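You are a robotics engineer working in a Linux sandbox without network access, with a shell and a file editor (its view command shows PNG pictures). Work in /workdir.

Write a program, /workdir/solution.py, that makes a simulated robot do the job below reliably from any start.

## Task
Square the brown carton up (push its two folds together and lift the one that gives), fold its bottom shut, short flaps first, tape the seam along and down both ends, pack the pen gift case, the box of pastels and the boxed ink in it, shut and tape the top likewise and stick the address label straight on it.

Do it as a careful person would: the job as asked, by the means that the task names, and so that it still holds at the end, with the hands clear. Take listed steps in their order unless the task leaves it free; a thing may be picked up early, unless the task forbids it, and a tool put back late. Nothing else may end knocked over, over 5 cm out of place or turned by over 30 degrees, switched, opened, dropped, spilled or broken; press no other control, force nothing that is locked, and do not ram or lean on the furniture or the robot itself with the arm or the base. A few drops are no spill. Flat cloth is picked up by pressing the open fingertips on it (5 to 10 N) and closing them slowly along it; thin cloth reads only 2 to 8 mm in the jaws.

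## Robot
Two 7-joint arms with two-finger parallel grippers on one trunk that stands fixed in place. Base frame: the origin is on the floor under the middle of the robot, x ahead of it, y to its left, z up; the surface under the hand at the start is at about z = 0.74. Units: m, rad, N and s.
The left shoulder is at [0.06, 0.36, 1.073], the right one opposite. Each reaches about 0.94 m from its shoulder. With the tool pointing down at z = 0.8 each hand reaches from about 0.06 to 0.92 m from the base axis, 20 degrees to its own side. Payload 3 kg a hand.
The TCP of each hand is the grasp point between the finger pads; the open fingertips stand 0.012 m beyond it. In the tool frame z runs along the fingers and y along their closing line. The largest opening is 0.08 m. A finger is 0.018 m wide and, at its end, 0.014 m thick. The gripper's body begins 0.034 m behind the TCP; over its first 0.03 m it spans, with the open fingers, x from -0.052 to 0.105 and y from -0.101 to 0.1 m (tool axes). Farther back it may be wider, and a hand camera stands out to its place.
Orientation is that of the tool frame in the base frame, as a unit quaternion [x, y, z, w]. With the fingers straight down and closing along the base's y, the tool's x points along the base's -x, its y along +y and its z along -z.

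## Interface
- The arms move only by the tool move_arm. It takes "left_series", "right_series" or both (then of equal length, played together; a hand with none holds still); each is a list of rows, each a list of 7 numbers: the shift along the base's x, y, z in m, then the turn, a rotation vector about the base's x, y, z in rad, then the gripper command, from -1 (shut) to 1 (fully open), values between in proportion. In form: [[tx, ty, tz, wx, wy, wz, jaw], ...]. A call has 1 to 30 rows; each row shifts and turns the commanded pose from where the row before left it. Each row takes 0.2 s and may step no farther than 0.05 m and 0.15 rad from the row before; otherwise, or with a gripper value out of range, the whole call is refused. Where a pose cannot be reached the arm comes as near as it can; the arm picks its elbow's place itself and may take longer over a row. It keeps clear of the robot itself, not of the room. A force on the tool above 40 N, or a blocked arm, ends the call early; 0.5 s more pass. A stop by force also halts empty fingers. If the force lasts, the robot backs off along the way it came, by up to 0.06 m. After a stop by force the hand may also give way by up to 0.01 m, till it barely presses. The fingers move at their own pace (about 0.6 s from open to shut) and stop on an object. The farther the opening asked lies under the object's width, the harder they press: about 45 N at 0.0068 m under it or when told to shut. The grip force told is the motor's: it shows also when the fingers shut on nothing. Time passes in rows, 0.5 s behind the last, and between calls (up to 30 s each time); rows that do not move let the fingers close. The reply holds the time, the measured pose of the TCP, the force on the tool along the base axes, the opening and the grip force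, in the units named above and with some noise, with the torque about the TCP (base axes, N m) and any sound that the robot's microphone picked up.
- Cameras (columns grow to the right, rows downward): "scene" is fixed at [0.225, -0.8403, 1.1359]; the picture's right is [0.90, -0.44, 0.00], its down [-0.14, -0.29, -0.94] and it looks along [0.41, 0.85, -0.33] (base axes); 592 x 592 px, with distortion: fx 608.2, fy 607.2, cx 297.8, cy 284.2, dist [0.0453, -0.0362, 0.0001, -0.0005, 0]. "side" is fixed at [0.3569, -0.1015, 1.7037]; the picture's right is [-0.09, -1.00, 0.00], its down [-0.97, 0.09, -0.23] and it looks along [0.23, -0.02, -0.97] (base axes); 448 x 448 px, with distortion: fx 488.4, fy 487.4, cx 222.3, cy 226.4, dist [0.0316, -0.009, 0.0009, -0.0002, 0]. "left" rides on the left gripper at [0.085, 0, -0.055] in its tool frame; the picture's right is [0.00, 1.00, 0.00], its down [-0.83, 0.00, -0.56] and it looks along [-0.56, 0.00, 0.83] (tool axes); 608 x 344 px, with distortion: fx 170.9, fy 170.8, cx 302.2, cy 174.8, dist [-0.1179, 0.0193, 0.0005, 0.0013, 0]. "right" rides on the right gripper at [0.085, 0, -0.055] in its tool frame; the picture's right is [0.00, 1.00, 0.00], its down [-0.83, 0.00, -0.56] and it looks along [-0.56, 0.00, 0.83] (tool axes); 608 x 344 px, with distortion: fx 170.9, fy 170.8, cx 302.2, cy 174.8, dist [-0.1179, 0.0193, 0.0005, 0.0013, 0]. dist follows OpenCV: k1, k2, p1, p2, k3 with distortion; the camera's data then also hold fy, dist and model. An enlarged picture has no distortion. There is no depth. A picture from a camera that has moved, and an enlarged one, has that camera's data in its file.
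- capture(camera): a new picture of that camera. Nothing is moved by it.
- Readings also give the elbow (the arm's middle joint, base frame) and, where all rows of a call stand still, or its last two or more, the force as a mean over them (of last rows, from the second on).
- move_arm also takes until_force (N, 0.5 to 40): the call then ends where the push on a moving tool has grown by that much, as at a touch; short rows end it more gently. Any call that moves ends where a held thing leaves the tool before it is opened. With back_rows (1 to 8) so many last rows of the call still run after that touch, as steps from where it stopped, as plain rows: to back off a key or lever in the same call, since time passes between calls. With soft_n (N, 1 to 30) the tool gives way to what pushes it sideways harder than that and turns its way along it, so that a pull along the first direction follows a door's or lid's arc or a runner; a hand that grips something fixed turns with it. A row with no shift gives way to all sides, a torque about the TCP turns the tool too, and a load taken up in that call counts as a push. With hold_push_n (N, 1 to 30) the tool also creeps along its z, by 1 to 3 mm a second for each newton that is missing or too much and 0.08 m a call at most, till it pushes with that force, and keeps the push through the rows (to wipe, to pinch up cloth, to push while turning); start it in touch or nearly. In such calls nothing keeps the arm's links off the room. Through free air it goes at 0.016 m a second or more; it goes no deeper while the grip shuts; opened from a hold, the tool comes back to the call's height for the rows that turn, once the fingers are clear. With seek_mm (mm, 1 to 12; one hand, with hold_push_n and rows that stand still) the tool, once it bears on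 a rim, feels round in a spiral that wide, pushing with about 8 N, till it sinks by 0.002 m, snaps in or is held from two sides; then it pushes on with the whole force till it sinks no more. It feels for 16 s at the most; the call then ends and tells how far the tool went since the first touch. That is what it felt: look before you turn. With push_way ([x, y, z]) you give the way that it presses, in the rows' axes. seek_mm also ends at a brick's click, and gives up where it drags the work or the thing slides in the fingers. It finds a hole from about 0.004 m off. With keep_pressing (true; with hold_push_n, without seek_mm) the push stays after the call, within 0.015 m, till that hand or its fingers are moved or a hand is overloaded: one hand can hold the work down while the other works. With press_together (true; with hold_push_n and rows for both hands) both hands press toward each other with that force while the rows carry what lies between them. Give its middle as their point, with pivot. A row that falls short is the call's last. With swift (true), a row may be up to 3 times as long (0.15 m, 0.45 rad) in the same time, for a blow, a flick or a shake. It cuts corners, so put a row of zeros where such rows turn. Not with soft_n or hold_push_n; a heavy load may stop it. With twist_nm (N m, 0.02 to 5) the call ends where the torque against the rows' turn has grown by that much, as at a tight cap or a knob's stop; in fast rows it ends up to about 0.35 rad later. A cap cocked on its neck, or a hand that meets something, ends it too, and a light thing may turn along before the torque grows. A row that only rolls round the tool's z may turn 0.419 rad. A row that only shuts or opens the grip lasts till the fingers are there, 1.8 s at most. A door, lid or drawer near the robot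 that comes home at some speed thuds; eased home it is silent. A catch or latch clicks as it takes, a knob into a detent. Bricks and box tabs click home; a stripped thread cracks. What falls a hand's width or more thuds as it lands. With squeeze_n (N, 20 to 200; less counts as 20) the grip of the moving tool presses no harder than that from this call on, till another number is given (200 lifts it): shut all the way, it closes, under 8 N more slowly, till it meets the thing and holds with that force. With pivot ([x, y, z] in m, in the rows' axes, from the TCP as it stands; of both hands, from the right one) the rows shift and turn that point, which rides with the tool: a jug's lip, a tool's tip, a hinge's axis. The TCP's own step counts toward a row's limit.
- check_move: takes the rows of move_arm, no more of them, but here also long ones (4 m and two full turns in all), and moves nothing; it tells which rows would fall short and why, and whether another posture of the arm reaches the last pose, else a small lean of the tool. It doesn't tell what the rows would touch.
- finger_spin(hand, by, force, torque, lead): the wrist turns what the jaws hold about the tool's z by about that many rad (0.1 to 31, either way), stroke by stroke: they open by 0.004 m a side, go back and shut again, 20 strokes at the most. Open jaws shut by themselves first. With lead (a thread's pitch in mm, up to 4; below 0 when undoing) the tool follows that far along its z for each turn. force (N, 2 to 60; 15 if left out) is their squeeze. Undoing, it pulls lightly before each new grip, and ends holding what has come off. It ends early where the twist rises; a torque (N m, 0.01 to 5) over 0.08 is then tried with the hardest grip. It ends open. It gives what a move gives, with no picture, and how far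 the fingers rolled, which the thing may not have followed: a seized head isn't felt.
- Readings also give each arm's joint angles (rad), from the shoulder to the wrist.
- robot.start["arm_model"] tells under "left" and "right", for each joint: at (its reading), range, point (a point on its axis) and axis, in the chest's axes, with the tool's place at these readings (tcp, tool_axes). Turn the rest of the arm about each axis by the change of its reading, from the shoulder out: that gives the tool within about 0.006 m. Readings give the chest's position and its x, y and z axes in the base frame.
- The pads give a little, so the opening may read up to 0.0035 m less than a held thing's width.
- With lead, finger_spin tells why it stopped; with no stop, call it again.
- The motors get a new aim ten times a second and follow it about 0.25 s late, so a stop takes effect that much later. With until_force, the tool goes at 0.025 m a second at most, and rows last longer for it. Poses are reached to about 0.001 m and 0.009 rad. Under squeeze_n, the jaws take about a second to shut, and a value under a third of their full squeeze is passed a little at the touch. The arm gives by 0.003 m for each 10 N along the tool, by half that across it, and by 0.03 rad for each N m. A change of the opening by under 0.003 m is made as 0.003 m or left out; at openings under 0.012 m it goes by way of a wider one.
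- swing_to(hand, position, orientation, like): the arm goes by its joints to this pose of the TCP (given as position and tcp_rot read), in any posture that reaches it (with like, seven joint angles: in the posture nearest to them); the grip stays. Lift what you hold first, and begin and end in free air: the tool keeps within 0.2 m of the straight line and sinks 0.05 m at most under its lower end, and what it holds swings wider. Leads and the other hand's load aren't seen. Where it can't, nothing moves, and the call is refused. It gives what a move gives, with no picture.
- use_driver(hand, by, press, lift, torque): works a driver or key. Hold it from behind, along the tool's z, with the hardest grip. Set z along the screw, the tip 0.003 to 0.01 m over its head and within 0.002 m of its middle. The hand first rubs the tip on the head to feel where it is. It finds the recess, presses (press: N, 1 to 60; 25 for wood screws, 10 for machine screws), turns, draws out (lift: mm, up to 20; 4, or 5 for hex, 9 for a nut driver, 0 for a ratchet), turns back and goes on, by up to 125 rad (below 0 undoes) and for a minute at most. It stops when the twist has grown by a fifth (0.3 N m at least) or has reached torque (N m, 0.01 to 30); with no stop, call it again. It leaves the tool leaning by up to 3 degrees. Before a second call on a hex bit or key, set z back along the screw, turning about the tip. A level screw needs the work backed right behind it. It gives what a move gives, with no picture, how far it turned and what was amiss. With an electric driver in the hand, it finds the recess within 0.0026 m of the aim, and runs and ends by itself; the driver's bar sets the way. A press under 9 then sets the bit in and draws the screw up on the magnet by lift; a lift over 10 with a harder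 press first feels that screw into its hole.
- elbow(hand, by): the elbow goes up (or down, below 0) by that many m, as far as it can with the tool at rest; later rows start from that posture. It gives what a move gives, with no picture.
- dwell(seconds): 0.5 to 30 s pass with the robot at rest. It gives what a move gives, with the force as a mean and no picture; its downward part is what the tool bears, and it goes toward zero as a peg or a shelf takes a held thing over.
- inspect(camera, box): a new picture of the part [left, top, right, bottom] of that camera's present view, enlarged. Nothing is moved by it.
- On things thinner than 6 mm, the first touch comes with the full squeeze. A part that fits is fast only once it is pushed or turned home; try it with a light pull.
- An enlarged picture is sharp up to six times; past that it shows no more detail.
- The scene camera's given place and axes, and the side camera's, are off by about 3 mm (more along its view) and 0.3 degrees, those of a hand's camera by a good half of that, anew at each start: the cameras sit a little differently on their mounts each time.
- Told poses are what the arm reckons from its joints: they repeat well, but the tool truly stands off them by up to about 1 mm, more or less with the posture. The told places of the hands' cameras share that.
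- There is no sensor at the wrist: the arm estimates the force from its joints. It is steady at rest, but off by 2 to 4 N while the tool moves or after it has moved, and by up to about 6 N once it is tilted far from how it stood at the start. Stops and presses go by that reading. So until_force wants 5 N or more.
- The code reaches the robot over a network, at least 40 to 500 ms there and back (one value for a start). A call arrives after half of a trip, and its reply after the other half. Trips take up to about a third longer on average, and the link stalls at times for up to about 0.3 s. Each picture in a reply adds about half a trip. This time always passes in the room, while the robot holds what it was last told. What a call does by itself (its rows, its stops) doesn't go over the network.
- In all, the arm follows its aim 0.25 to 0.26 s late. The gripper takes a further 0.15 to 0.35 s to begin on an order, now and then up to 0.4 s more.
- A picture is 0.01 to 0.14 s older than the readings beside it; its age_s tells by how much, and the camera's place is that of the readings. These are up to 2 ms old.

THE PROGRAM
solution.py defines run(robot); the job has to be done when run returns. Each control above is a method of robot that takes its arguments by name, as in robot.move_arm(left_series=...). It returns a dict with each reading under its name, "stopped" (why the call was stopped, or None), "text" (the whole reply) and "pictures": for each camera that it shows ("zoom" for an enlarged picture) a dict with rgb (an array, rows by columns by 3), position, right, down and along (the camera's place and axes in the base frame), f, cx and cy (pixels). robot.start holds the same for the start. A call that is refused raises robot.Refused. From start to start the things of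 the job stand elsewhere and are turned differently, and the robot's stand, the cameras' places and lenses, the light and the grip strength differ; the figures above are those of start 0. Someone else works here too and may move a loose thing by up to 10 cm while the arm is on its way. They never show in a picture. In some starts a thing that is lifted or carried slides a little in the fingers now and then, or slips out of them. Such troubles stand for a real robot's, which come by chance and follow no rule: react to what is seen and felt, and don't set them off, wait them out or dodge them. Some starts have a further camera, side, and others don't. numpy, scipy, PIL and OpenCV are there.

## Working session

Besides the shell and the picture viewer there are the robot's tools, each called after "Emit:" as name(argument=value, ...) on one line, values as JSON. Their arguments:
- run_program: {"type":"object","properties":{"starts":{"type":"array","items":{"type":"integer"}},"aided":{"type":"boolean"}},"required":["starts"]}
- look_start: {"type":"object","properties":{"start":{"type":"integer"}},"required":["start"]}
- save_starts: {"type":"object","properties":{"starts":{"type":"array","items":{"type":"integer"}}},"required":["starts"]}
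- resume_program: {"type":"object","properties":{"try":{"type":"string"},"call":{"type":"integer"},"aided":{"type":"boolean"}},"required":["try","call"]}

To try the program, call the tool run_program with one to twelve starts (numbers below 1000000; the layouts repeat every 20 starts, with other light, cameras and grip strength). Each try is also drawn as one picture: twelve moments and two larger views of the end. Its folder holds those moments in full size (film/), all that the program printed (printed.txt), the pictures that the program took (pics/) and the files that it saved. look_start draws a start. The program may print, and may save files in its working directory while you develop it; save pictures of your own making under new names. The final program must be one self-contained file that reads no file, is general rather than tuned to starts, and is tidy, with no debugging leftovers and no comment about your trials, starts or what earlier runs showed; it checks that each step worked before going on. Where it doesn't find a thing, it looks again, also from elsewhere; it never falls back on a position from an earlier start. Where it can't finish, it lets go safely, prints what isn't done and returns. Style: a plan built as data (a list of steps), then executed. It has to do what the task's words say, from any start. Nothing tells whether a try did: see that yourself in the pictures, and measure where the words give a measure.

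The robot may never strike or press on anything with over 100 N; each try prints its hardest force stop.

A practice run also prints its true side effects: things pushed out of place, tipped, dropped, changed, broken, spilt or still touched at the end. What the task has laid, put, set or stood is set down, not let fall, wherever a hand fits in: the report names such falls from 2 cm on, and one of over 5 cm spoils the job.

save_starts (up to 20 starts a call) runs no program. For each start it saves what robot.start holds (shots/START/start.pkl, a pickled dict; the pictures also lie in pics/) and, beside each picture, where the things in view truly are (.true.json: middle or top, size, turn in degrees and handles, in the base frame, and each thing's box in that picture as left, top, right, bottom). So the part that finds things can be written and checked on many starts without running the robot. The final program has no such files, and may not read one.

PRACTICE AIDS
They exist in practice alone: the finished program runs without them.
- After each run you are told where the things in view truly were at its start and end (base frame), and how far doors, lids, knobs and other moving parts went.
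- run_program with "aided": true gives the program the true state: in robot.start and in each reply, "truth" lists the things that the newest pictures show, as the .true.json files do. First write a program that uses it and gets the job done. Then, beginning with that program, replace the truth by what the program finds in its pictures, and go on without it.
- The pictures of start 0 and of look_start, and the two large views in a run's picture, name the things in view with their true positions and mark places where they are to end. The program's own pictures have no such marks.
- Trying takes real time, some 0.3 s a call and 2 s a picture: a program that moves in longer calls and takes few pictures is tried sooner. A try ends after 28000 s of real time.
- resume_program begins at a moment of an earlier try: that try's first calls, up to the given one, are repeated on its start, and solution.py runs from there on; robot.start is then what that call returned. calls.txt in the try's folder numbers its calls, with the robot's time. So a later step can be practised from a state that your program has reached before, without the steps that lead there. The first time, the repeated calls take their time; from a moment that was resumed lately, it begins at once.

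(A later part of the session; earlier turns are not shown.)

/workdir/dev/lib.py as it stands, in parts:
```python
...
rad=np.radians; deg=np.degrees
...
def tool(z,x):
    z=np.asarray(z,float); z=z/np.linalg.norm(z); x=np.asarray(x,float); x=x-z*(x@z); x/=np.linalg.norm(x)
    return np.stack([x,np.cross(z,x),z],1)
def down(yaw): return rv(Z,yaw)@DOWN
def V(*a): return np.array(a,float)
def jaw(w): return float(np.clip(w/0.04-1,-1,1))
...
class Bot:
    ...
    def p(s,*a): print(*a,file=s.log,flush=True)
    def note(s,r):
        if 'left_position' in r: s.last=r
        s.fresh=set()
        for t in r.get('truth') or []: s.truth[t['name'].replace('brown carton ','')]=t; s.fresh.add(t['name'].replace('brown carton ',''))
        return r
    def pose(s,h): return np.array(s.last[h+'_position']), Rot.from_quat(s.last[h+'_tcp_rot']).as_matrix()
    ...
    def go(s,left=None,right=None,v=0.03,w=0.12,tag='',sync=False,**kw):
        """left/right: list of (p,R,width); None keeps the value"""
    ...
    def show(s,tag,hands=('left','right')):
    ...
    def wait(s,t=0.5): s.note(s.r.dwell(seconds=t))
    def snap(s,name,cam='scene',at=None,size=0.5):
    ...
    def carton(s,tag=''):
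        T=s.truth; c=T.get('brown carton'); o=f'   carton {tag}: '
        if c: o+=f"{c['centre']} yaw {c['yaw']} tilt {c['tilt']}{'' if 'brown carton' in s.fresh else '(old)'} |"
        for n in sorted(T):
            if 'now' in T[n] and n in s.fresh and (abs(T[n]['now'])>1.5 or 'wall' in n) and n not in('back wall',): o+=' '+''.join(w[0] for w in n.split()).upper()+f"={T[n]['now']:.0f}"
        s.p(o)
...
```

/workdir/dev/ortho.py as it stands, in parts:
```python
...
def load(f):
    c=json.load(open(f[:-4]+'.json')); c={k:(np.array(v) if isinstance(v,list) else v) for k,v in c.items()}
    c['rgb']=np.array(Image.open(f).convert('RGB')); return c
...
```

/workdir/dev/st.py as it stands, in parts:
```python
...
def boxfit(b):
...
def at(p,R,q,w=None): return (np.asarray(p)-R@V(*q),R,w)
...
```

View /workdir/start0/pics/000_scene.png

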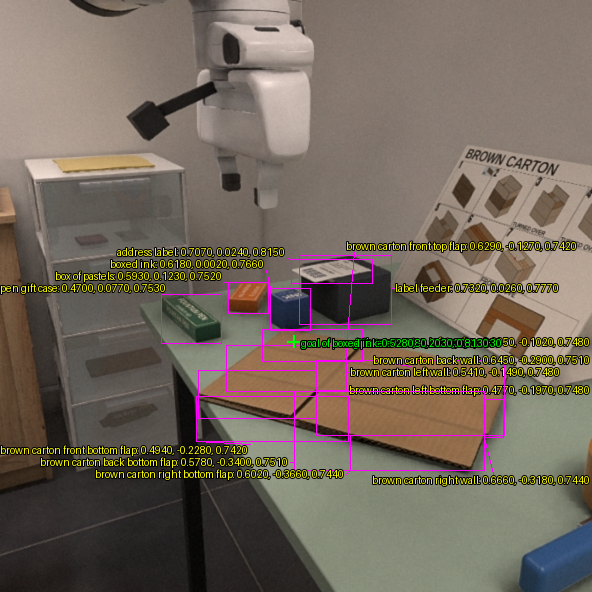

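```bash
cd /workdir; dev/see; ls runs/026_start15; nproc; free -g; python3 -c "
import json
t=json.load(open([f for f in __import__('glob').glob('shots/15/pics/*scene.true.json')][0]))
for x in (t if isinstance(t,list) else t['things']): print(x)
" | cut -c1-420
```

```text
/workdir/runs/026_start15
   box M[ 0.46  -0.404  0.814] a[ 0. -1. -0.] b[ 0. -0.  1.] th91.4 1e-06
[82] near |L 458,-253,914 e0,1,0 0d F-2,-1,-1 |R 461,-555,915 e1,0,0 0d F0,1,-4
[85]  |L 458,-270,834 e0,1,0 0d F-2,0,-2 |R 460,-537,835 e0,0,1 0d F0,2,-3
[87] clamp |L 459,-281,834 e0,0,0 0d F-2,2,-1 |R 460,-528,835 e0,0,0 0d F0,1,-2 STOP row 8 (right hand): F changed by as much as was 
g 0.002485859478839376
[89] hold |L 459,-282,834 e0,4,0 0d F-2,12,0 |R 459,-529,834 e-1,-6,0 1d F0,-9,-2
   carton : [0.461, -0.405, 0.742] yaw -90.0 tilt 0 | LW=90 RW=90
[91] lift |L 458,-282,854 e0,4,-1 0d F-2,11,-1 |R 460,-529,855 e0,-6,0 1d F1,-10,-3
   box M[ 0.461 -0.405  0.814] a[ 0.01 -1.   -0.  ] b[ 0. -0.  1.] th89.9 2e-06
[94] shift |L 449,-208,854 e0,4,0 0d F-2,10,-3 |R 450,-454,855 e0,-6,0 1d F0,-10,-3
   box M[ 0.461 -0.332  0.814] a[-0.01 -1.    0.  ] b[-0.  0.  1.] th91.0 2e-06
[96] turn |L 460,-207,895 e0,4,-1 1d F0,9,-1 |R 460,-453,896 e0,-5,1 1d F-2,-7,-4
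   box M[ 0.46  -0.331  0.817] a[-0. -1.  0.] b[0.03 0.   1.  ] th90.2 2e-06
ABORT
calls.txt
film
film.png
log.txt
pics
printed.txt
s01_clamp.json
s01_clamp.png
s02_abort.json
s02_abort.png
solution.py
2
               total        used        free      shared  buff/cache   available
Mem:               3           0           3           0           0           3
Swap:              0           0           0
{'name': 'brown carton', 'centre': [0.477, -0.254, 0.742], 'size': [0.21, 0.096, 0.004], 'yaw': -92.0, 'tilt': 0, 'foot_top_z': [0.74, 0.743]}
{'name': 'pen gift case', 'centre': [0.391, 0.054, 0.753], 'size': [0.155, 0.042, 0.026], 'yaw': -81.0, 'tilt': 0, 'foot_top_z': [0.74, 0.766], 'box': [135, 287, 202, 329]}
{'name': 'brown carton inside', 'top': [0.435, -0.253, 0.813], 'size': [0.198, 0.128], 'yaw': -92.0}
{'name': 'box of pastels', 'centre': [0.493, 0.088, 0.752], 'size': [0.092, 0.052, 0.024], 'yaw': -50.0, 'tilt': 0, 'foot_top_z': [0.74, 0.764], 'box': [186, 280, 244, 306]}
{'name': 'boxed ink', 'centre': [0.499, -0.033, 0.766], 'size': [0.048, 0.048, 0.052], 'yaw': 167.0, 'tilt': 0, 'foot_top_z': [0.74, 0.792], 'box': [231, 284, 265, 325]}
{'name': 'address label', 'centre': [0.676, 0.021, 0.815], 'size': [0.076, 0.114, 0.0], 'yaw': -76.0, 'tilt': 0, 'foot_top_z': [0.814, 0.816], 'box': [286, 245, 359, 266]}
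{'name': 'brown carton back top flap', 'centre': [0.555, -0.398, 0.751], 'handles': [[0.582, -0.399, 0.751]], 'moves': 'turns', 'axis': [0.04, 1.0, 0.0], 'pivot': [0.52, -0.396, 0.751], 'now': 0.0, 'shut_open': [90.0, 0.0], 'box': [342, 355, 473, 426]}
{'name': 'brown carton right top flap', 'centre': [0.55, -0.432, 0.744], 'handles': [[0.577, -0.434, 0.744]], 'moves': 'turns', 'axis': [-0.04, -1.0, 0.03], 'pivot': [0.514, -0.431, 0.744], 'now': -0.0, 'shut_open': [90.0, 0.0], 'box': [424, 416, 470, 430]}
{'name': 'brown carton back wall', 'centre': [0.471, -0.394, 0.751], 'moves': 'turns', 'axis': [-1.0, 0.04, 0.0], 'pivot': [0.467, -0.499, 0.749], 'now': 178.0, 'shut_open': [90.0, 0.0], 'box': [279, 364, 428, 445]}
{'name': 'brown carton right wall', 'centre': [0.47, -0.429, 0.744], 'moves': 'turns', 'axis': [-1.0, 0.04, 0.0], 'pivot': [0.473, -0.359, 0.743], 'now': 2.0, 'shut_open': [90.0, 0.0], 'box': [358, 429, 425, 448]}
{'name': 'blue tape gun', 'centre': [0.609, -0.6, 0.769], 'size': [0.307, 0.125, 0.058], 'yaw': 2.0, 'tilt': 0, 'foot_top_z': [0.74, 0.798], 'handles': [[0.516, -0.621, 0.769]], 'box': [449, 381, 609, 489]}
{'name': 'label feeder', 'centre': [0.702, 0.027, 0.777], 'size': [0.12, 0.118, 0.075], 'yaw': -76.0, 'tilt': 0, 'foot_top_z': [0.74, 0.815], 'box': [291, 241, 378, 304]}
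{'name': 'brown carton back bottom flap', 'centre': [0.388, -0.391, 0.751], 'handles': [[0.359, -0.424, 0.751]], 'moves': 'turns', 'axis': [-0.04, -1.0, 0.0], 'pivot': [0.423, -0.392, 0.751], 'now': 0.0, 'shut_open': [90.0, 0.0], 'box': [233, 376, 356, 458]}
{'name': 'brown carton right bottom flap', 'centre': [0.39, -0.426, 0.744], 'handles': [[0.364, -0.403, 0.743]], 'moves': 'turns', 'axis': [0.04, 1.0, -0.03], 'pivot': [0.426, -0.428, 0.744], 'now': -0.0, 'shut_open': [90.0, 0.0], 'box': [257, 412, 359, 460]}
{'name': 'brown carton front top flap', 'centre': [0.561, -0.258, 0.742], 'handles': [[0.588, -0.259, 0.742]], 'moves': 'turns', 'axis': [-0.04, -1.0, 0.0], 'pivot': [0.525, -0.256, 0.742], 'now': 0.0, 'shut_open': [90.0, 0.0]}
{'name': 'carton leaflet', 'centre': [0.791, -0.285, 0.873], 'size': [0.42, 0.193, 0.265], 'yaw': -90.0, 'tilt': 0, 'foot_top_z': [0.74, 1.005], 'box': [360, 149, 608, 392]}
```

View /workdir/tmp/v.png

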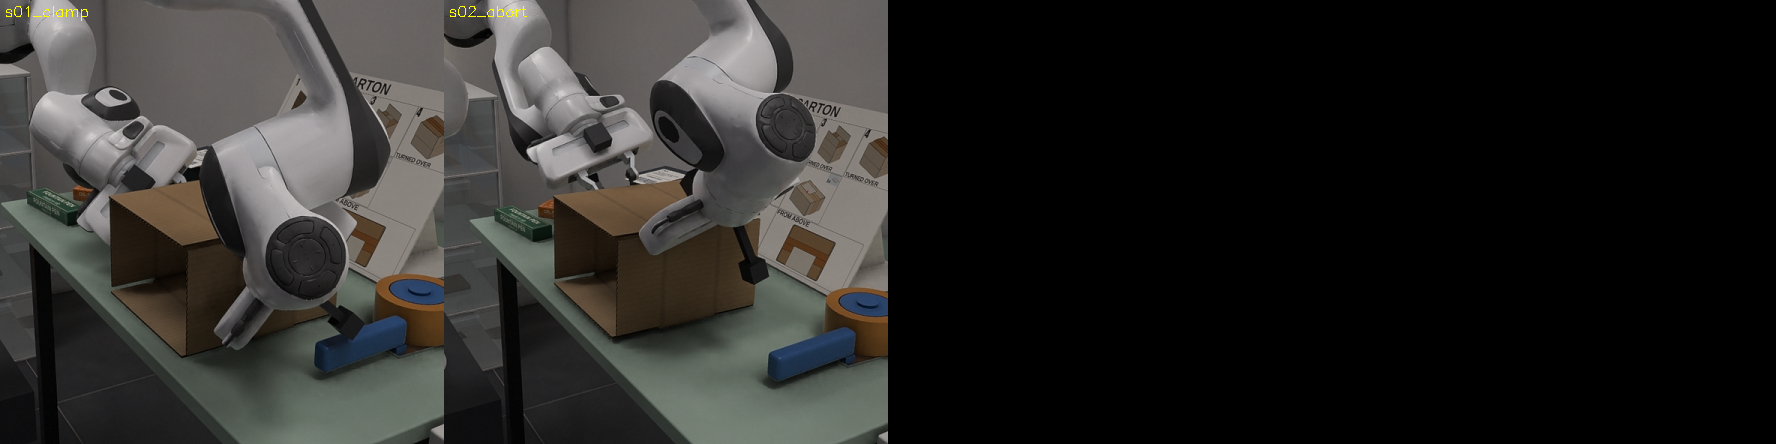

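```bash
cd /workdir; cat dev/ortho.py dev/arm.py dev/lay.py dev/tile.py; ls tmp pics | head -60
```

```text
import json, numpy as np, cv2
from PIL import Image
def load(f):
    c=json.load(open(f[:-4]+'.json')); c={k:(np.array(v) if isinstance(v,list) else v) for k,v in c.items()}
    c['rgb']=np.array(Image.open(f).convert('RGB')); return c
def project(c,P):
    d=np.asarray(P,float)-c['position']; z=d@c['along']; x=d@c['right']/z; y=d@c['down']/z
    if 'dist' in c:
        k1,k2,p1,p2,k3=c['dist']; r=x*x+y*y; g=1+k1*r+k2*r*r+k3*r**3
        x,y=x*g+2*p1*x*y+p2*(r+2*x*x), y*g+p1*(r+2*y*y)+2*p2*x*y
    return np.stack([c['cx']+c['f']*x, c['cy']+c.get('fy',c['f'])*y],-1), z
def ortho(c,o,ex,ey,xr,yr,res,grid=0.01):
    xs=np.arange(xr[0],xr[1],res); ys=np.arange(yr[1],yr[0],-res)
    X,Y=np.meshgrid(xs,ys); P=np.array(o)+X[...,None]*np.array(ex)+Y[...,None]*np.array(ey)
    uv,z=project(c,P); uv[z<=0]=-10
    im=cv2.remap(c['rgb'],uv[...,0].astype('f4'),uv[...,1].astype('f4'),cv2.INTER_CUBIC)
    if grid:
        for gx in np.arange(np.ceil(xr[0]/grid),xr[1]/grid):
            for gy in np.arange(np.ceil(yr[0]/grid),yr[1]/grid):
                u=int(round((gx*grid-xr[0])/res)); v=int(round((yr[1]-gy*grid)/res))
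                big=gx%5==0 and gy%5==0
                cv2.circle(im,(u,v),2 if big else 1,(255,0,0) if big else (255,255,0),-1)
                if big: cv2.putText(im,f'{gx*grid*1000:.0f},{gy*grid*1000:.0f}',(u+3,v-3),0,0.35,(255,0,255),1)
    return im
import numpy as np, pickle
from scipy.spatial.transform import Rotation as Rot
def rod(a,t):
    K=np.array([[0,-a[2],a[1]],[a[2],0,-a[0]],[-a[1],a[0],0]]); return np.eye(3)+np.sin(t)*K+(1-np.cos(t))*K@K
class Arm:
    def __init__(s,m,chest):
        s.q0=np.array(m['at']); s.lim=np.array(m['range']); s.pt=np.array(m['point'])+chest; s.ax=np.array(m['axis']); s.ax/=np.linalg.norm(s.ax,axis=1)[:,None]
        s.tcp=np.array(m['tcp'])+chest; s.R0=Rot.from_matrix(np.array(m['tool_axes']).T).as_matrix()
    def fk(s,q):
        R=np.eye(3); t=np.zeros(3); P=[];A=[]
        for i in range(7):
            P.append(R@s.pt[i]+t); A.append(R@s.ax[i]); Ri=rod(s.ax[i],q[i]-s.q0[i])
            t=R@(s.pt[i]-Ri@s.pt[i])+t; R=R@Ri
        return R@s.tcp+t,R@s.R0,np.array(P),np.array(A)
    def ik(s,p,R,q,n=60,rest=None):
        q=np.array(q,float); mid=s.lim.mean(1); half=(s.lim[:,1]-s.lim[:,0])/2
        for it in range(n):
            x,Rx,P,A=s.fk(q); e=np.r_[p-x,0.3*Rot.from_matrix(R@Rx.T).as_rotvec()]
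            J=np.vstack([np.cross(A,x-P).T,0.3*A.T]); Jp=J.T@np.linalg.inv(J@J.T+1e-4*np.eye(6))
            u=(q-mid)/half; g=-0.6*u**7/half
            g[2]-=0.03*q[2]
            dq=Jp@e+(np.eye(7)-Jp@J)@g*(it<n-6); dq*=min(1,0.3/np.abs(dq).max())
            q=np.clip(q+dq,s.lim[:,0],s.lim[:,1])
            if np.abs(dq).max()<2e-3 and np.linalg.norm(e)<1e-3: break
        x,Rx,P,A=s.fk(q); err=np.linalg.norm(np.r_[p-x,0.3*Rot.from_matrix(R@Rx.T).as_rotvec()])
        return q,err,np.minimum(q-s.lim[:,0],s.lim[:,1]-q).min()
    def track(s,q,poses):
        out=[]
        for p,R in poses:
            x,Rx,_,_=s.fk(q); a=Rot.from_matrix(R@Rx.T).as_rotvec(); n=int(max(np.linalg.norm(p-x)/0.06,np.linalg.norm(a)/0.25))+1
            worst=9
            for k in range(1,n+1):
                q,e,m=s.ik(x+(p-x)*k/n,Rot.from_rotvec(a*k/n).as_matrix()@Rx,q,25 if k<n else 60); worst=min(worst,m)
            out.append((q,e,worst))
        return out
def arms(start=0):
    d=pickle.load(open(f'/workdir/shots/{start}/start.pkl','rb'))
    return {h:Arm(d['arm_model'][h],np.array(d['chest position'])) for h in('left','right')}
import json,glob,numpy as np,cv2,sys
sys.path.insert(0,'/workdir/dev')
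from ortho import load,project
def things(s):
    T={}
    for f in glob.glob(f'/workdir/shots/{s}/pics/*.true.json'):
        for t in json.load(open(f))['things']: T[t['name']]=t
    return T
if __name__=='__main__':
    tiles=[]
    res=0.004
    xs=np.arange(1.1,0.15,-res); ys=np.arange(0.55,-0.95,-res)
    Xg,Yg=np.meshgrid(xs,ys,indexing='ij'); P=np.stack([Xg,Yg,0*Xg+0.74],-1)
    for s in range(20):
        im=np.zeros(P.shape,'u1'); best=np.zeros(P.shape[:2])-9
        for n in('left','right'):
            c=load(f'/workdir/shots/{s}/pics/000_{n}.png'); uv,z=project(c,P); d=P-c['position']; r=np.hypot(d@c['right'],d@c['down'])/z
            ok=(z>0)&(r<2.3)&(uv[...,0]>0)&(uv[...,0]<607)&(uv[...,1]>0)&(uv[...,1]<343); sc=np.where(ok,-np.linalg.norm(d,axis=-1),-9)
            w=cv2.remap(c['rgb'],uv[...,0].astype('f4'),uv[...,1].astype('f4'),cv2.INTER_LINEAR); m=sc>best; im[m]=w[m]; best[m]=sc[m]
        im=np.ascontiguousarray(im)
        px=lambda p:(int((0.55-p[1])/res),int((1.1-p[0])/res))
        for x in(0.3,0.5,0.7,0.9):
            for y in(-0.8,-0.6,-0.4,-0.2,0,0.2,0.4): cv2.circle(im,px((x,y)),2 if (x,y)!=(0.5,0) else 4,(255,255,0),-1)
        cv2.putText(im,str(s),(3,15),0,0.6,(255,255,255),2)
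        tiles.append(im)
    out=np.vstack([np.hstack(tiles[i:i+4]) for i in range(0,20,4)]); cv2.imwrite('/workdir/tmp/v.png',out[...,::-1]); print(out.shape)
import sys, numpy as np, cv2
from PIL import Image
def tile(files,out,cols=2,sc=1.0,label=True):
    ims=[]
    for f in files:
        im=np.array(Image.open(f).convert('RGB'))
        if sc!=1: im=cv2.resize(im,None,fx=sc,fy=sc,interpolation=cv2.INTER_AREA if sc<1 else cv2.INTER_CUBIC)
        if label: cv2.putText(im,f.split('/')[-1][:-4],(4,16),0,0.5,(255,255,0),1)
        ims.append(im)
    h=max(i.shape[0] for i in ims); w=max(i.shape[1] for i in ims)
    rows=(len(ims)+cols-1)//cols
    M=np.zeros((rows*h,cols*w,3),np.uint8)
    for k,im in enumerate(ims):
        M[k//cols*h:k//cols*h+im.shape[0],k%cols*w:k%cols*w+im.shape[1]]=im
    Image.fromarray(M).save(out)
if __name__=='__main__':
    tile(sys.argv[4:],sys.argv[1],int(sys.argv[2]),float(sys.argv[3]))
pics:

tmp:
m_right.png
m_scene.png
m_side.png
mont.py
ortho.py
tile.py
v.png
```

```bash
cd /workdir; cat >> dev/st.py <<'EOF'
def wp(P,n,d,t,w=0.05):
    """tips on a wall with outward normal n, the hand raised by t toward d, camera on the d side"""
    c,s=np.cos(rad(t)),np.sin(rad(t)); R=tool(-(n*c+d*s),-n*s+d*c); return at(P,R,(0.008,0,0.0115),w)
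EOF
cat > solution.py <<'EOF'
import sys; sys.path.insert(0,'/workdir/dev')
from st import *
@guard
def run(b):
    first=True
    for t,w in((25,0.05),(12,0.05),(3,0.05),(12,0.0)):
        B=boxfit(b); u=B.a*np.sign(-B.a[1]); u[2]=0; u/=np.linalg.norm(u); v=np.cross(Z,u); M=B.M
        def P(g,M1=M): return {h:wp(M1+0.045*Z+s*(0.1082+g)*u,s*u,Z,t,w) for h,s in(('left',-1),('right',1))}
        if first:
            b.go(right=(V(0.45,-0.62,1.0),down(90)),left=(V(0.45,-0.15,1.0),down(-90)))
            b.go(**P(0.03,M+0.08*Z),tag='near')
        b.go(**P(0.012),v=0.01,tag=f't={t}')
        b.go(**P(-0.01),v=0.002,until_force=6,tag='clamp')
        g=np.mean([(b.cmd[h][0]-P(0)[h][0])@u*s for h,s in(('left',-1),('right',1))]); b.p('g',g); g-=0.005
        b.go(**P(g),v=0.002,tag='hold')
        b.go(**P(g,M+0.015*Z),v=0.005,tag='lift'); b.snap('lift',at=M+0.05*Z,size=0.6); boxfit(b)
        b.go(**P(g,M),v=0.005,tag='down')
        if first: M=V(0.45,-0.33,M[2]); b.go(**P(g,M),v=0.01,tag='shift')
        b.go(**P(0.015,M),v=0.005,tag='open'); first=False
EOF
```

```text
(no output)
```

Emit:
resume_program(try="025_start15", call=33, aided=true)

```text
start 15: the program ran to its end; ended at 132 s after 32 calls; force stops 0; side effects: parcel pen is still touched; picture: runs/027_start15/film.png
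truly, at the start (base frame, m): brown carton middle [0.477, -0.254, 0.742], turned -92.0 degrees; pen gift case middle [0.391, 0.054, 0.753], turned -81.0 degrees; brown carton inside top [0.435, -0.253, 0.813], turned -92.0 degrees; box of pastels middle [0.493, 0.088, 0.752], turned -50.0 degrees; boxed ink middle [0.499, -0.033, 0.766], turned 167.0 degrees; address label middle [0.676, 0.021, 0.815], turned -76.0 degrees; brown carton back top flap middle [0.555, -0.398, 0.751], turned to 0.0 degrees (shut 90.0, open 0.0); brown carton right top flap middle [0.55, -0.432, 0.744], turned to -0.0 degrees (shut 90.0, open 0.0); brown carton back wall middle [0.471, -0.394, 0.751], turned to 178.0 degrees (shut 90.0, open 0.0); brown carton right wall middle [0.47, -0.429, 0.744], turned to 2.0 degrees (shut 90.0, open 0.0); blue tape gun middle [0.609, -0.6, 0.769], turned 2.0 degrees; label feeder middle [0.702, 0.027, 0.777], turned -76.0 degrees; brown carton back bottom flap middle [0.388, -0.391, 0.751], turned to 0.0 degrees (shut 90.0, open 0.0); brown carton right bottom flap middle [0.39, -0.426, 0.744], turned to -0.0 degrees (shut 90.0, open 0.0); brown carton front top flap middle [0.561, -0.258, 0.742], turned to 0.0 degrees (shut 90.0, open 0.0); carton leaflet middle [0.791, -0.285, 0.873], turned -90.0 degrees
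truly, at the end (base frame, m): brown carton middle [0.456, -0.359, 0.742], turned -90.0 degrees; pen gift case middle [0.38, 0.022, 0.753], turned -84.0 degrees; box of pastels middle [0.493, 0.088, 0.752], turned -50.0 degrees; boxed ink middle [0.513, -0.071, 0.766], turned 169.0 degrees; address label middle [0.676, 0.021, 0.815], turned -76.0 degrees; brown carton right wall middle [0.457, -0.465, 0.814], turned to 90.6 degrees (shut 90.0, open 0.0); brown carton left wall middle [0.455, -0.252, 0.814], turned to 90.6 degrees (shut 90.0, open 0.0); brown carton right top flap middle [0.537, -0.465, 0.814], turned to -0.0 degrees (shut 90.0, open 0.0); brown carton right bottom flap middle [0.377, -0.466, 0.814], turned to -0.0 degrees (shut 90.0, open 0.0); brown carton left top flap middle [0.535, -0.251, 0.814], turned to 0.0 degrees (shut 90.0, open 0.0); brown carton left bottom flap middle [0.375, -0.252, 0.814], turned to 0.0 degrees (shut 90.0, open 0.0); brown carton back wall middle [0.456, -0.358, 0.885], turned to 89.4 degrees (shut 90.0, open 0.0); brown carton back top flap middle [0.54, -0.357, 0.885], turned to 0.0 degrees (shut 90.0, open 0.0); brown carton back bottom flap middle [0.372, -0.358, 0.885], turned to 0.0 degrees (shut 90.0, open 0.0); brown carton front top flap middle [0.54, -0.359, 0.742], turned to 0.1 degrees (shut 90.0, open 0.0); brown carton front bottom flap middle [0.372, -0.36, 0.742], turned to 0.1 degrees (shut 90.0, open 0.0)
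truly, parts that move: brown carton back top flap turns from 90 (shut) to 0 (open) degrees: 0 at the start, 0 to 0 on the way, 0 at the end; brown carton right top flap turns from 90 (shut) to 0 (open) degrees: -0 at the start, -0 to -0 on the way, -0 at the end; brown carton back wall turns from 90 (shut) to 0 (open) degrees: 178 at the start, 61 to 178 on the way, 89.4 at the end; brown carton right wall turns from 90 (shut) to 0 (open) degrees: 2 at the start, 2 to 119 on the way, 90.6 at the end; brown carton back bottom flap turns from 90 (shut) to 0 (open) degrees: 0 at the start, 0 to 0 on the way, 0 at the end; brown carton right bottom flap turns from 90 (shut) to 0 (open) degrees: -0 at the start, -0 to -0 on the way, -0 at the end; brown carton front top flap turns from 90 (shut) to 0 (open) degrees: 0 at the start, 0 to 0.1 on the way, 0.1 at the end; brown carton left wall turns from 90 (shut) to 0 (open) degrees: 91.4 at the start, 89.8 to 119 on the way, 90.6 at the end
```

```bash
cd /workdir; dev/see
```

```text
/workdir/runs/027_start15
   box M[ 0.46  -0.404  0.814] a[ 0. -1. -0.] b[ 0. -0.  1.] th91.4 1e-06
[80]  |L 450,-148,1000 e0,2,0 0d F0,1,-2 |R 450,-618,1000 e0,2,0 0d F-1,1,-2
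[87] near |L 457,-251,935 e-2,1,-1 0d F-3,-1,-1 |R 460,-554,935 e0,2,-2 0d F0,2,-2
[90] t=25 |L 457,-270,855 e-2,0,-1 0d F-1,0,-2 |R 461,-537,855 e0,1,-1 0d F0,2,-2
[93] clamp |L 457,-280,856 e0,0,0 0d F0,-1,-2 |R 461,-527,855 e0,0,0 0d F0,1,-2 STOP row 8 (right hand): F changed by as much as was 
g 0.0016053121428161593
[94] hold |L 461,-282,856 e1,4,-1 0d F0,10,-2 |R 460,-528,857 e-1,-5,1 0d F1,-9,-3
[96] lift |L 462,-281,871 e2,4,0 0d F1,11,-2 |R 460,-528,872 e-1,-5,0 0d F-1,-7,-5
   box M[ 0.46  -0.405  0.814] a[ 0. -1. -0.] b[ 0. -0.  1.] th89.9 2e-06
[98] down |L 462,-281,856 e2,5,0 0d F0,10,-1 |R 460,-528,857 e0,-5,1 0d F1,-10,-3
[101] shift |L 450,-211,856 e0,0,0 0d F1,1,-3 |R 451,-449,857 e0,0,1 0d F-1,-1,-1
[102] open |L 450,-193,856 e0,0,0 0d F-1,-1,-2 |R 451,-467,856 e0,0,0 0d F1,1,-3
   box M[ 0.457 -0.357  0.811] a[ 0. -1. -0.] b[-0. -0.  1.] th105.6 2e-06
[105] t=12 |L 457,-208,861 e0,0,0 0d F-1,0,-2 |R 453,-478,853 e0,0,0 0d F0,1,-3 STOP row 4 (left hand): the arm was blocked (forearm 
[106] clamp |L 459,-214,864 e0,0,0 0d F0,0,-1 |R 454,-475,854 e0,0,0 0d F0,3,-3 STOP row 6 (left hand): the arm was blocked (forearm 
g 0.009427164107862835
[108] hold |L 460,-217,866 e0,0,0 0d F0,0,-3 |R 454,-476,854 e0,0,0 0d F0,2,-4 STOP row 3 (left hand): the arm was blocked (forearm 
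[109] lift |L 463,-222,875 e0,0,0 0d F-1,-1,-3 |R 454,-478,858 e0,0,0 0d F-1,1,-3 STOP row 3 (left hand): the arm was blocked (forearm 
   box M[ 0.456 -0.358  0.814] a[ 0.01 -1.   -0.  ] b[ 0. -0.  1.] th92.6 2e-06
[111] down |L 464,-222,875 e0,0,0 0d F-1,-1,-1 |R 455,-479,858 e0,0,0 0d F-1,3,-4 STOP row 2 (left hand): the arm was blocked (forearm 
[112] open |L 466,-222,876 e0,0,0 0d F-1,0,-2 |R 455,-480,857 e0,0,0 0d F0,3,-5 STOP row 2 (left hand): the arm was blocked (forearm 
   box M[ 0.456 -0.358  0.814] a[ 0.01 -1.    0.  ] b[-0.  0.  1.] th91.5 2e-06
[114] t=3 |L 462,-223,876 e0,0,0 0d F-1,-3,-3 |R 456,-480,857 e0,0,0 0d F1,1,-3 STOP row 2 (left hand): the arm was blocked; the comm
[116] clamp |L 462,-226,881 e0,0,0 0d F-1,-2,-2 |R 456,-480,857 e0,0,0 0d F1,3,-3 STOP row 4 (left hand): the arm was blocked (hand on 
g 0.006823196637857122
[117] hold |L 464,-227,884 e0,0,0 0d F0,-2,-3 |R 456,-479,857 e0,0,0 0d F1,2,-4 STOP row 3 (left hand): the arm was blocked (hand on 
[118] lift |L 466,-227,888 e0,0,0 0d F-1,-2,-2 |R 456,-480,858 e0,0,0 0d F0,1,-3 STOP row 2 (left hand): the arm was blocked (hand on 
   box M[ 0.456 -0.357  0.814] a[ 0.01 -1.   -0.  ] b[ 0. -0.  1.] th91.5 2e-06
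[121] down |L 466,-227,888 e0,0,0 0d F0,-2,-3 |R 456,-480,858 e0,0,0 0d F-1,0,-2 STOP row 2 (left hand): the arm was blocked; the comm
[122] open |L 466,-227,888 e0,0,0 0d F0,-2,-3 |R 456,-480,858 e0,0,0 0d F0,2,-3 STOP row 2 (left hand): the arm was blocked; the comm
   box M[ 0.456 -0.357  0.814] a[ 0.01 -1.   -0.  ] b[ 0. -0.  1.] th91.5 2e-06
[124] t=12 |L 464,-226,880 e0,0,0 0d F-2,-1,-2 o0.0/30 |R 457,-486,855 e0,0,0 0d F0,3,-3 o0.0/32 STOP row 4 (left hand): the arm was blocked (hand on 
[125] clamp |L 464,-227,877 e0,0,0 0d F-2,0,-2 o0.0/31 |R 458,-484,855 e0,0,0 0d F1,3,-3 o0.0/32 STOP row 3 (left hand): the arm was blocked; the comm
g 0.007459819377183773
[127] hold |L 461,-230,874 e0,0,0 0d F0,-2,-1 o0.0/31 |R 457,-483,854 e0,0,0 0d F1,2,-2 o0.0/31 STOP row 8 (left hand): the arm was blocked (forearm 
[129] lift |L 458,-233,871 e0,0,0 0d F-1,-1,-2 o0.0/31 |R 457,-481,864 e0,0,0 0d F2,2,-3 o0.0/32 STOP row 3 (left hand): the arm was blocked; the comm
   box M[ 0.456 -0.358  0.814] a[ 0.01 -1.   -0.  ] b[-0. -0.  1.] th91.2 2e-06
[131] down |L 458,-234,872 e0,0,0 0d F-2,-2,-2 o0.0/31 |R 458,-481,863 e0,0,0 0d F1,1,-3 o0.0/32 STOP row 2 (left hand): the arm was blocked (forearm 
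[132] open |L 458,-234,875 e0,0,0 0d F-1,-2,-3 o0.0/31 |R 458,-483,862 e0,0,0 0d F0,2,-4 o0.0/32 STOP row 3 (left hand): the arm was blocked (forearm 
```

View /workdir/tmp/v.png

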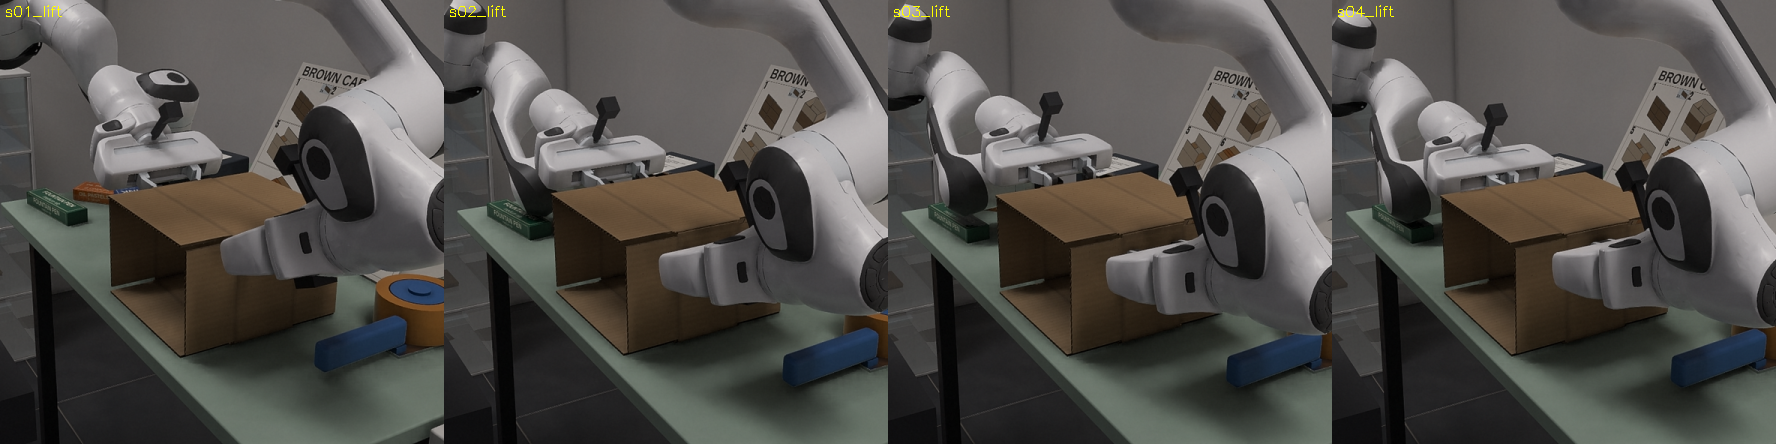

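```bash
cd /workdir; ls runs | tail -3; tail -32 runs/027_start15/calls.txt | cut -c1-200 | head -14
```

```text
025_start15
026_start15
027_start15
34 77.7 s capture
35 80.5 s move_arm
36 86.9 s move_arm
37 90.4 s move_arm
38 92.8 s move_arm
39 94.4 s move_arm
40 95.9 s move_arm
41 96.3 s inspect
42 98.1 s move_arm
43 100.6 s move_arm
44 102.2 s move_arm
45 104.7 s move_arm
46 106.5 s move_arm
47 107.9 s move_arm
```

```bash
cd /workdir; cat > solution.py <<'EOF'
import sys; sys.path.insert(0,'/workdir/dev')
from st import *
@guard
def run(b):
    first=True
    for t,w,pre in((30,0.05,0.013),(30,0.0,0.005),(55,0.05,0.005),(30,0.05,None)):
        B=boxfit(b); u=B.a*np.sign(-B.a[1]); u[2]=0; u/=np.linalg.norm(u); v=np.cross(Z,u); M=B.M
        def P(g,M1=M): return {h:wp(M1+0.03*Z+s*(0.1082+g)*u,s*u,Z,t,w) for h,s in(('left',-1),('right',1))}
        if first:
            b.go(right=(V(0.45,-0.62,1.0),down(90)),left=(V(0.45,-0.15,1.0),down(-90)))
            b.go(**P(0.03,M+0.08*Z),tag='near')
        b.go(**P(0.012),v=0.01,tag=f't={t}')
        b.go(**P(-0.01),v=0.002,until_force=6,tag='clamp')
        g=np.mean([(b.cmd[h][0]-P(0)[h][0])@u*s for h,s in(('left',-1),('right',1))]); b.p('g',g)
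        if pre:
            g-=pre
            b.go(**P(g),v=0.002,tag='hold'); b.wait(1); b.show('rest')
            r=b.go(**P(g,M+0.015*Z),v=0.003,tag='lift'); b.carton(); b.wait(1); b.show('rest'); b.snap('lift',at=M+0.05*Z,size=0.4); boxfit(b)
            b.go(**P(g,M),v=0.003,tag='down'); b.wait(1); b.show('rest')
        else:
            z=[[0,0,0,0,0,0,jaw(w)]]*8; up=[[0,0,0.003,0,0,0,jaw(w)]]*5
            r=b.note(b.r.move_arm(left_series=z+up,right_series=z+up,hold_push_n=15,press_together=True)); b.p(r['text'][:900]); b.snap('lift',at=M+0.05*Z,size=0.4); boxfit(b)
            b.cmd={h:b.pose(h) for h in b.cmd}
        b.go(**P(0.015,M),v=0.005,tag='open'); first=False
EOF
```

```text
(no output)
```

Emit:
resume_program(try="025_start15", call=33, aided=true)

```text
start 15: the program ran to its end; ended at 156 s after 38 calls; force stops 0; side effects: none; picture: runs/028_start15/film.png
truly, at the start (base frame, m): brown carton middle [0.477, -0.254, 0.742], turned -92.0 degrees; pen gift case middle [0.391, 0.054, 0.753], turned -81.0 degrees; brown carton inside top [0.435, -0.253, 0.813], turned -92.0 degrees; box of pastels middle [0.493, 0.088, 0.752], turned -50.0 degrees; boxed ink middle [0.499, -0.033, 0.766], turned 167.0 degrees; address label middle [0.676, 0.021, 0.815], turned -76.0 degrees; brown carton back top flap middle [0.555, -0.398, 0.751], turned to 0.0 degrees (shut 90.0, open 0.0); brown carton right top flap middle [0.55, -0.432, 0.744], turned to -0.0 degrees (shut 90.0, open 0.0); brown carton back wall middle [0.471, -0.394, 0.751], turned to 178.0 degrees (shut 90.0, open 0.0); brown carton right wall middle [0.47, -0.429, 0.744], turned to 2.0 degrees (shut 90.0, open 0.0); blue tape gun middle [0.609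, -0.6, 0.769], turned 2.0 degrees; label feeder middle [0.702, 0.027, 0.777], turned -76.0 degrees; brown carton back bottom flap middle [0.388, -0.391, 0.751], turned to 0.0 degrees (shut 90.0, open 0.0); brown carton right bottom flap middle [0.39, -0.426, 0.744], turned to -0.0 degrees (shut 90.0, open 0.0); brown carton front top flap middle [0.561, -0.258, 0.742], turned to 0.0 degrees (shut 90.0, open 0.0); carton leaflet middle [0.791, -0.285, 0.873], turned -90.0 degrees
truly, at the end (base frame, m): brown carton middle [0.461, -0.372, 0.742], turned -89.0 degrees; pen gift case middle [0.391, 0.054, 0.753], turned -81.0 degrees; brown carton inside top [0.419, -0.373, 0.813], turned -89.0 degrees; box of pastels middle [0.493, 0.088, 0.752], turned -50.0 degrees; boxed ink middle [0.5, -0.034, 0.766], turned 167.0 degrees; address label middle [0.676, 0.021, 0.815], turned -76.0 degrees; brown carton left wall middle [0.459, -0.294, 0.808], turned to 65.7 degrees (shut 90.0, open 0.0); brown carton right wall middle [0.463, -0.507, 0.807], turned to 65.7 degrees (shut 90.0, open 0.0); brown carton left bottom flap middle [0.38, -0.295, 0.808], turned to -0.0 degrees (shut 90.0, open 0.0); brown carton left top flap middle [0.539, -0.293, 0.808], turned to -0.0 degrees (shut 90.0, open 0.0); brown carton right bottom flap middle [0.383, -0.509, 0.807], turned to -0.0 degrees (shut 90.0, open 0.0); brown carton right top flap middle [0.543, -0.506, 0.807], turned to -0.0 degrees (shut 90.0, open 0.0); brown carton back wall middle [0.462, -0.429, 0.873], turned to 114.3 degrees (shut 90.0, open 0.0); brown carton back bottom flap middle [0.378, -0.431, 0.873], turned to 0.0 degrees (shut 90.0, open 0.0); brown carton back top flap middle [0.545, -0.428, 0.873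], turned to 0.0 degrees (shut 90.0, open 0.0); brown carton front bottom flap middle [0.377, -0.373, 0.742], turned to 0.1 degrees (shut 90.0, open 0.0)
truly, parts that move: brown carton back top flap turns from 90 (shut) to 0 (open) degrees: 0 at the start, 0 to 0 on the way, 0 at the end; brown carton right top flap turns from 90 (shut) to 0 (open) degrees: -0 at the start, -0 to -0 on the way, -0 at the end; brown carton back wall turns from 90 (shut) to 0 (open) degrees: 178 at the start, 58.9 to 178 on the way, 114.3 at the end; brown carton right wall turns from 90 (shut) to 0 (open) degrees: 2 at the start, 2 to 121.1 on the way, 65.7 at the end; brown carton back bottom flap turns from 90 (shut) to 0 (open) degrees: 0 at the start, 0 to 0 on the way, 0 at the end; brown carton right bottom flap turns from 90 (shut) to 0 (open) degrees: -0 at the start, -0 to -0 on the way, -0 at the end; brown carton front top flap turns from 90 (shut) to 0 (open) degrees: 0 at the start, 0 to 0.1 on the way, 0.1 at the end; brown carton left wall turns from 90 (shut) to 0 (open) degrees: 91.4 at the start, 40.4 to 121.1 on the way, 65.7 at the end
```

```bash
cd /workdir; dev/see
```

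```text
/workdir/runs/028_start15
   box M[ 0.46  -0.404  0.814] a[ 0. -1. -0.] b[ 0. -0.  1.] th91.4 1e-06
[80]  |L 450,-148,1000 e0,2,0 0d F0,1,-2 |R 450,-618,1000 e0,2,0 0d F-1,1,-2
[87] near |L 457,-251,922 e-2,1,-1 0d F-3,0,-2 |R 461,-554,922 e0,3,-1 0d F0,1,-2
[90] t=30 |L 457,-269,842 e-2,1,-1 0d F0,0,-2 |R 461,-536,842 e0,2,-1 0d F1,2,-2
[92] clamp |L 458,-279,842 e0,0,0 0d F0,0,-2 |R 461,-527,842 e0,0,0 0d F1,1,-3 STOP row 8 (right hand): F changed by as much as was 
g 0.0016958318573260611
[95] hold |L 460,-292,843 e1,2,0 1d F0,2,-2 |R 462,-517,843 e1,-2,1 0d F-2,-1,-3
[97] rest |L 460,-292,843 e1,1,0 1d F-1,4,0 |R 462,-517,843 e1,-2,0 0d F-2,-3,-2
[98] lift |L 459,-293,857 e0,0,0 0d F0,1,-1 |R 461,-516,858 e0,-1,0 0d F0,0,-4
   carton : [0.459, -0.422, 0.775] yaw -90.0 tilt 18 | LW=120 RW=120
[100] rest |L 459,-293,858 e0,0,0 0d F0,1,-1 |R 461,-516,858 e0,-1,0 0d F0,0,-4
   box M[ 0.459 -0.408  0.845] a[ 0.   -0.95 -0.32] b[ 0.   -0.32  0.95] th120.2 2e-06
[103] down |L 459,-293,842 e0,0,-1 0d F-1,2,-2 |R 461,-516,843 e1,0,0 0d F1,0,-2
[105] rest |L 459,-293,842 e0,0,-1 0d F0,2,-2 |R 461,-515,843 e1,0,1 0d F1,1,-2
[107] open |L 460,-268,843 e0,0,0 0d F-1,0,-2 |R 461,-542,842 e0,0,-1 0d F0,2,-2
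   box M[ 0.459 -0.422  0.813] a[ 0.01 -1.   -0.  ] b[-0. -0.  1.] th97.1 2e-06
[110] t=30 |L 459,-288,842 e0,0,0 0d F0,-1,-2 o0.0/31 |R 460,-557,842 e0,-1,0 0d F0,2,-3 o0.0/31
[112] clamp |L 459,-299,842 e0,0,0 0d F1,1,-1 o0.0/30 |R 460,-546,842 e0,0,0 0d F1,0,-3 o0.0/32 STOP row 8 (left hand): F changed by as much as was a
g 0.0015426827014296722
[114] hold |L 460,-299,841 e1,4,-1 0d F-1,11,-2 o0.0/31 |R 459,-546,842 e-1,-6,1 0d F1,-10,-3 o0.0/32
[116] rest |L 460,-299,841 e1,4,-1 0d F0,11,-2 o0.0/30 |R 459,-546,842 e-1,-6,1 0d F1,-10,-3 o0.0/32
[118] lift |L 460,-299,855 e1,4,-2 0d F0,10,-2 o0.0/30 |R 459,-546,857 e-1,-6,0 1d F1,-9,-3 o0.0/32
   carton : [0.459, -0.423, 0.742] yaw -90.0 tilt 0 | LW=90 RW=90
[119] rest |L 460,-299,855 e1,4,-2 0d F0,10,-2 o0.0/31 |R 459,-546,857 e-1,-6,0 1d F1,-9,-3 o0.0/32
   box M[ 0.459 -0.423  0.814] a[ 0. -1.  0.] b[0. 0. 1.] th90.1 2e-06
[122] down |L 460,-300,841 e2,3,-1 0d F0,10,-2 o0.0/30 |R 459,-546,842 e-1,-6,0 0d F0,-11,-2 o0.0/31
[124] rest |L 460,-300,841 e2,4,-1 0d F0,11,-2 o0.0/30 |R 459,-546,842 e-1,-6,0 0d F1,-11,-2 o0.0/32
[126] open |L 458,-285,842 e0,0,0 0d F1,0,-2 o0.0/30 |R 459,-559,841 e-1,0,0 0d F0,2,-4 o0.0/32
   box M[ 0.459 -0.422  0.814] a[ 0. -1.  0.] b[0. 0. 1.] th90.1 2e-06
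[127] t=55 |L 457,-287,845 e-1,2,-4 12d F0,-1,-2 |R 459,-557,848 e-1,-1,-1 6d F0,1,-2
[129] clamp |L 456,-292,844 e-3,19,-4 12d F-1,1,-1 |R 459,-546,846 e0,-13,-2 6d F1,1,-2
g -0.009999999999999955
[131] hold |L 455,-296,845 e-4,20,-4 12d F-1,4,0 |R 459,-543,847 e0,-14,-2 6d F0,-3,-2
[133] rest |L 455,-296,845 e-4,20,-4 12d F-1,3,0 |R 459,-543,847 e0,-14,-2 6d F0,-3,-2
[134] lift |L 454,-296,859 e-5,20,-4 12d F-1,2,-1 |R 460,-543,862 e0,-14,-1 6d F0,-2,-2
   carton : [0.459, -0.419, 0.742] yaw -89.0 tilt 0 | LW=90 RW=90
[136] rest |L 454,-296,859 e-5,20,-4 12d F-1,2,-1 |R 460,-543,862 e0,-14,-1 6d F0,-2,-2
   box M[ 0.459 -0.419  0.814] a[ 0.01 -1.   -0.  ] b[-0. -0.  1.] th89.7 3e-06
[139] down |L 455,-296,845 e-4,20,-4 12d F1,4,-2 |R 459,-543,847 e0,-14,-2 6d F1,-4,-2
[141] rest |L 455,-296,845 e-4,20,-4 12d F1,4,-2 |R 459,-543,847 e0,-15,-1 6d F1,-4,-2
[143] open |L 456,-268,845 e-3,18,-4 12d F0,1,-2 |R 459,-572,847 e-1,-13,-2 6d F0,1,-1
   box M[ 0.459 -0.419  0.814] a[ 0.01 -1.   -0.  ] b[ 0. -0.  1.] th89.1 2e-06
[145] t=30 |L 456,-269,841 e0,0,0 0d F0,0,-3 |R 460,-569,840 e0,0,0 0d F-1,0,-5 STOP row 4 (left hand): the arm was blocked; the comm
[148] clamp |L 455,-288,844 e0,0,0 0d F0,-1,-1 |R 460,-548,843 e0,0,0 0d F1,2,-3 STOP row 11 (left hand): the arm was blocked; the com
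g 0.008059124289332016
time_s: 151.6
left_position: [0.4558, -0.324, 0.858]
left_tcp_rot: [0.607, -0.602, 0.37, 0.363]
left_contact_force: [-0.4, 6.8, -2.5]
left_torque: [-0.28, -0.05, -0.04]
left_opening: 0.0503
left_grasp_force: 0.5
left_joint angles: [0.478, 1.361, 0.681, 0.939, -2.384, -0.403, -1.766]
left_elbow: [0.3221, 0.1659, 1.0759]
right_position: [0.4588, -0.5129, 0.8587]
right_tcp_rot: [0.608, 0.617, 0.352, -0.355]
right_contact_force: [0.8, -5.6, -0.6]
right_torque: [0.66, 0.01, -0.13]
right_opening: 0.0496
right_grasp_force: 0.1
right_joint angles: [-0.154, 0.503, -0.539, 2.169, 0.915, 1.564, 0.274]
right_elbow: [0.2649, -0.4351, 1.316]
left joints allow a turn about the tool's z of: [2.094, -4.189]
right joints allow a turn about the tool's z of: [1.92, -4.014]
chest position: [0.0001, 0.0, 1.073]
chest axes: [[1.0, 0.0, 0.0], [0.0, 1.0, 0.0], [0.0, 0.0, 1.0]]
stops so far: 2
   box M[ 0.461 -0.413  0.85 ] a[ 0.01 -0.91  0.41] b[-0.01  0.41  0.91] th40.6 2e-06
[156] open |L 456,-285,842 e-1,-3,0 0d F1,0,-3 |R 461,-553,842 e0,3,0 1d F0,1,-1
```

```bash
cd /workdir; cat > solution.py <<'EOF'
import sys; sys.path.insert(0,'/workdir/dev')
from st import *
@guard
def run(b):
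    B=boxfit(b); u=B.a*np.sign(-B.a[1]); u[2]=0; u/=np.linalg.norm(u); v=np.cross(Z,u); M=B.M
    b.go(right=(V(0.45,-0.62,1.0),down(90)),left=(V(0.45,-0.15,1.0),down(-90)))
    L=lambda g,dz=0:wp(M+(0.045+dz)*Z-(0.1082+g)*u,-u,Z,30,0.05)
    b.go(left=L(0.03,0.08),right=wp(M+0.125*Z+0.14*u,u,Z,20))
    b.go(left=L(0.002),v=0.01)
    def xt(t,w=0.05): return lambda g,dz=0:wp(M+(0.045+dz)*Z+(0.1082+g)*u,u,Z,t,w)
    def yt(t,w,h):
        c,s=np.cos(rad(t)),np.sin(rad(t)); R=tool(-(u*c+Z*s),-v); sg=np.sign(R[2,1])
        q=(0,-sg*w/2,0.0115) if w else (0,sg*0.012,0.0115)
        return lambda g,dz=0:at(M+(h+dz)*Z+(0.1082+g)*u,R,q,w)
    for name,P in(('x20',xt(20)),('x10',xt(10)),('x0',xt(0)),('pad35',yt(35,0.08,0.04))):
        if name[0]=='p': b.go(right=P(0.05,0.12))
        b.go(right=P(0.012),v=0.01,tag=name)
        b.go(right=P(-0.012),v=0.002,until_force=6,tag='clamp')
        g=(b.cmd['right'][0]-P(0)[0])@u; b.p('g',g); g-=0.007
        b.go(right=P(g),v=0.002,tag='hold')
        b.go(right=P(g,0.012),v=0.003,tag='lift'); b.snap('lift',at=M+0.05*Z,size=0.4); boxfit(b)
        b.go(right=P(g),v=0.003,tag='down')
        b.go(right=P(0.015),v=0.005,tag='open')
EOF
```

```text
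(no output)
```

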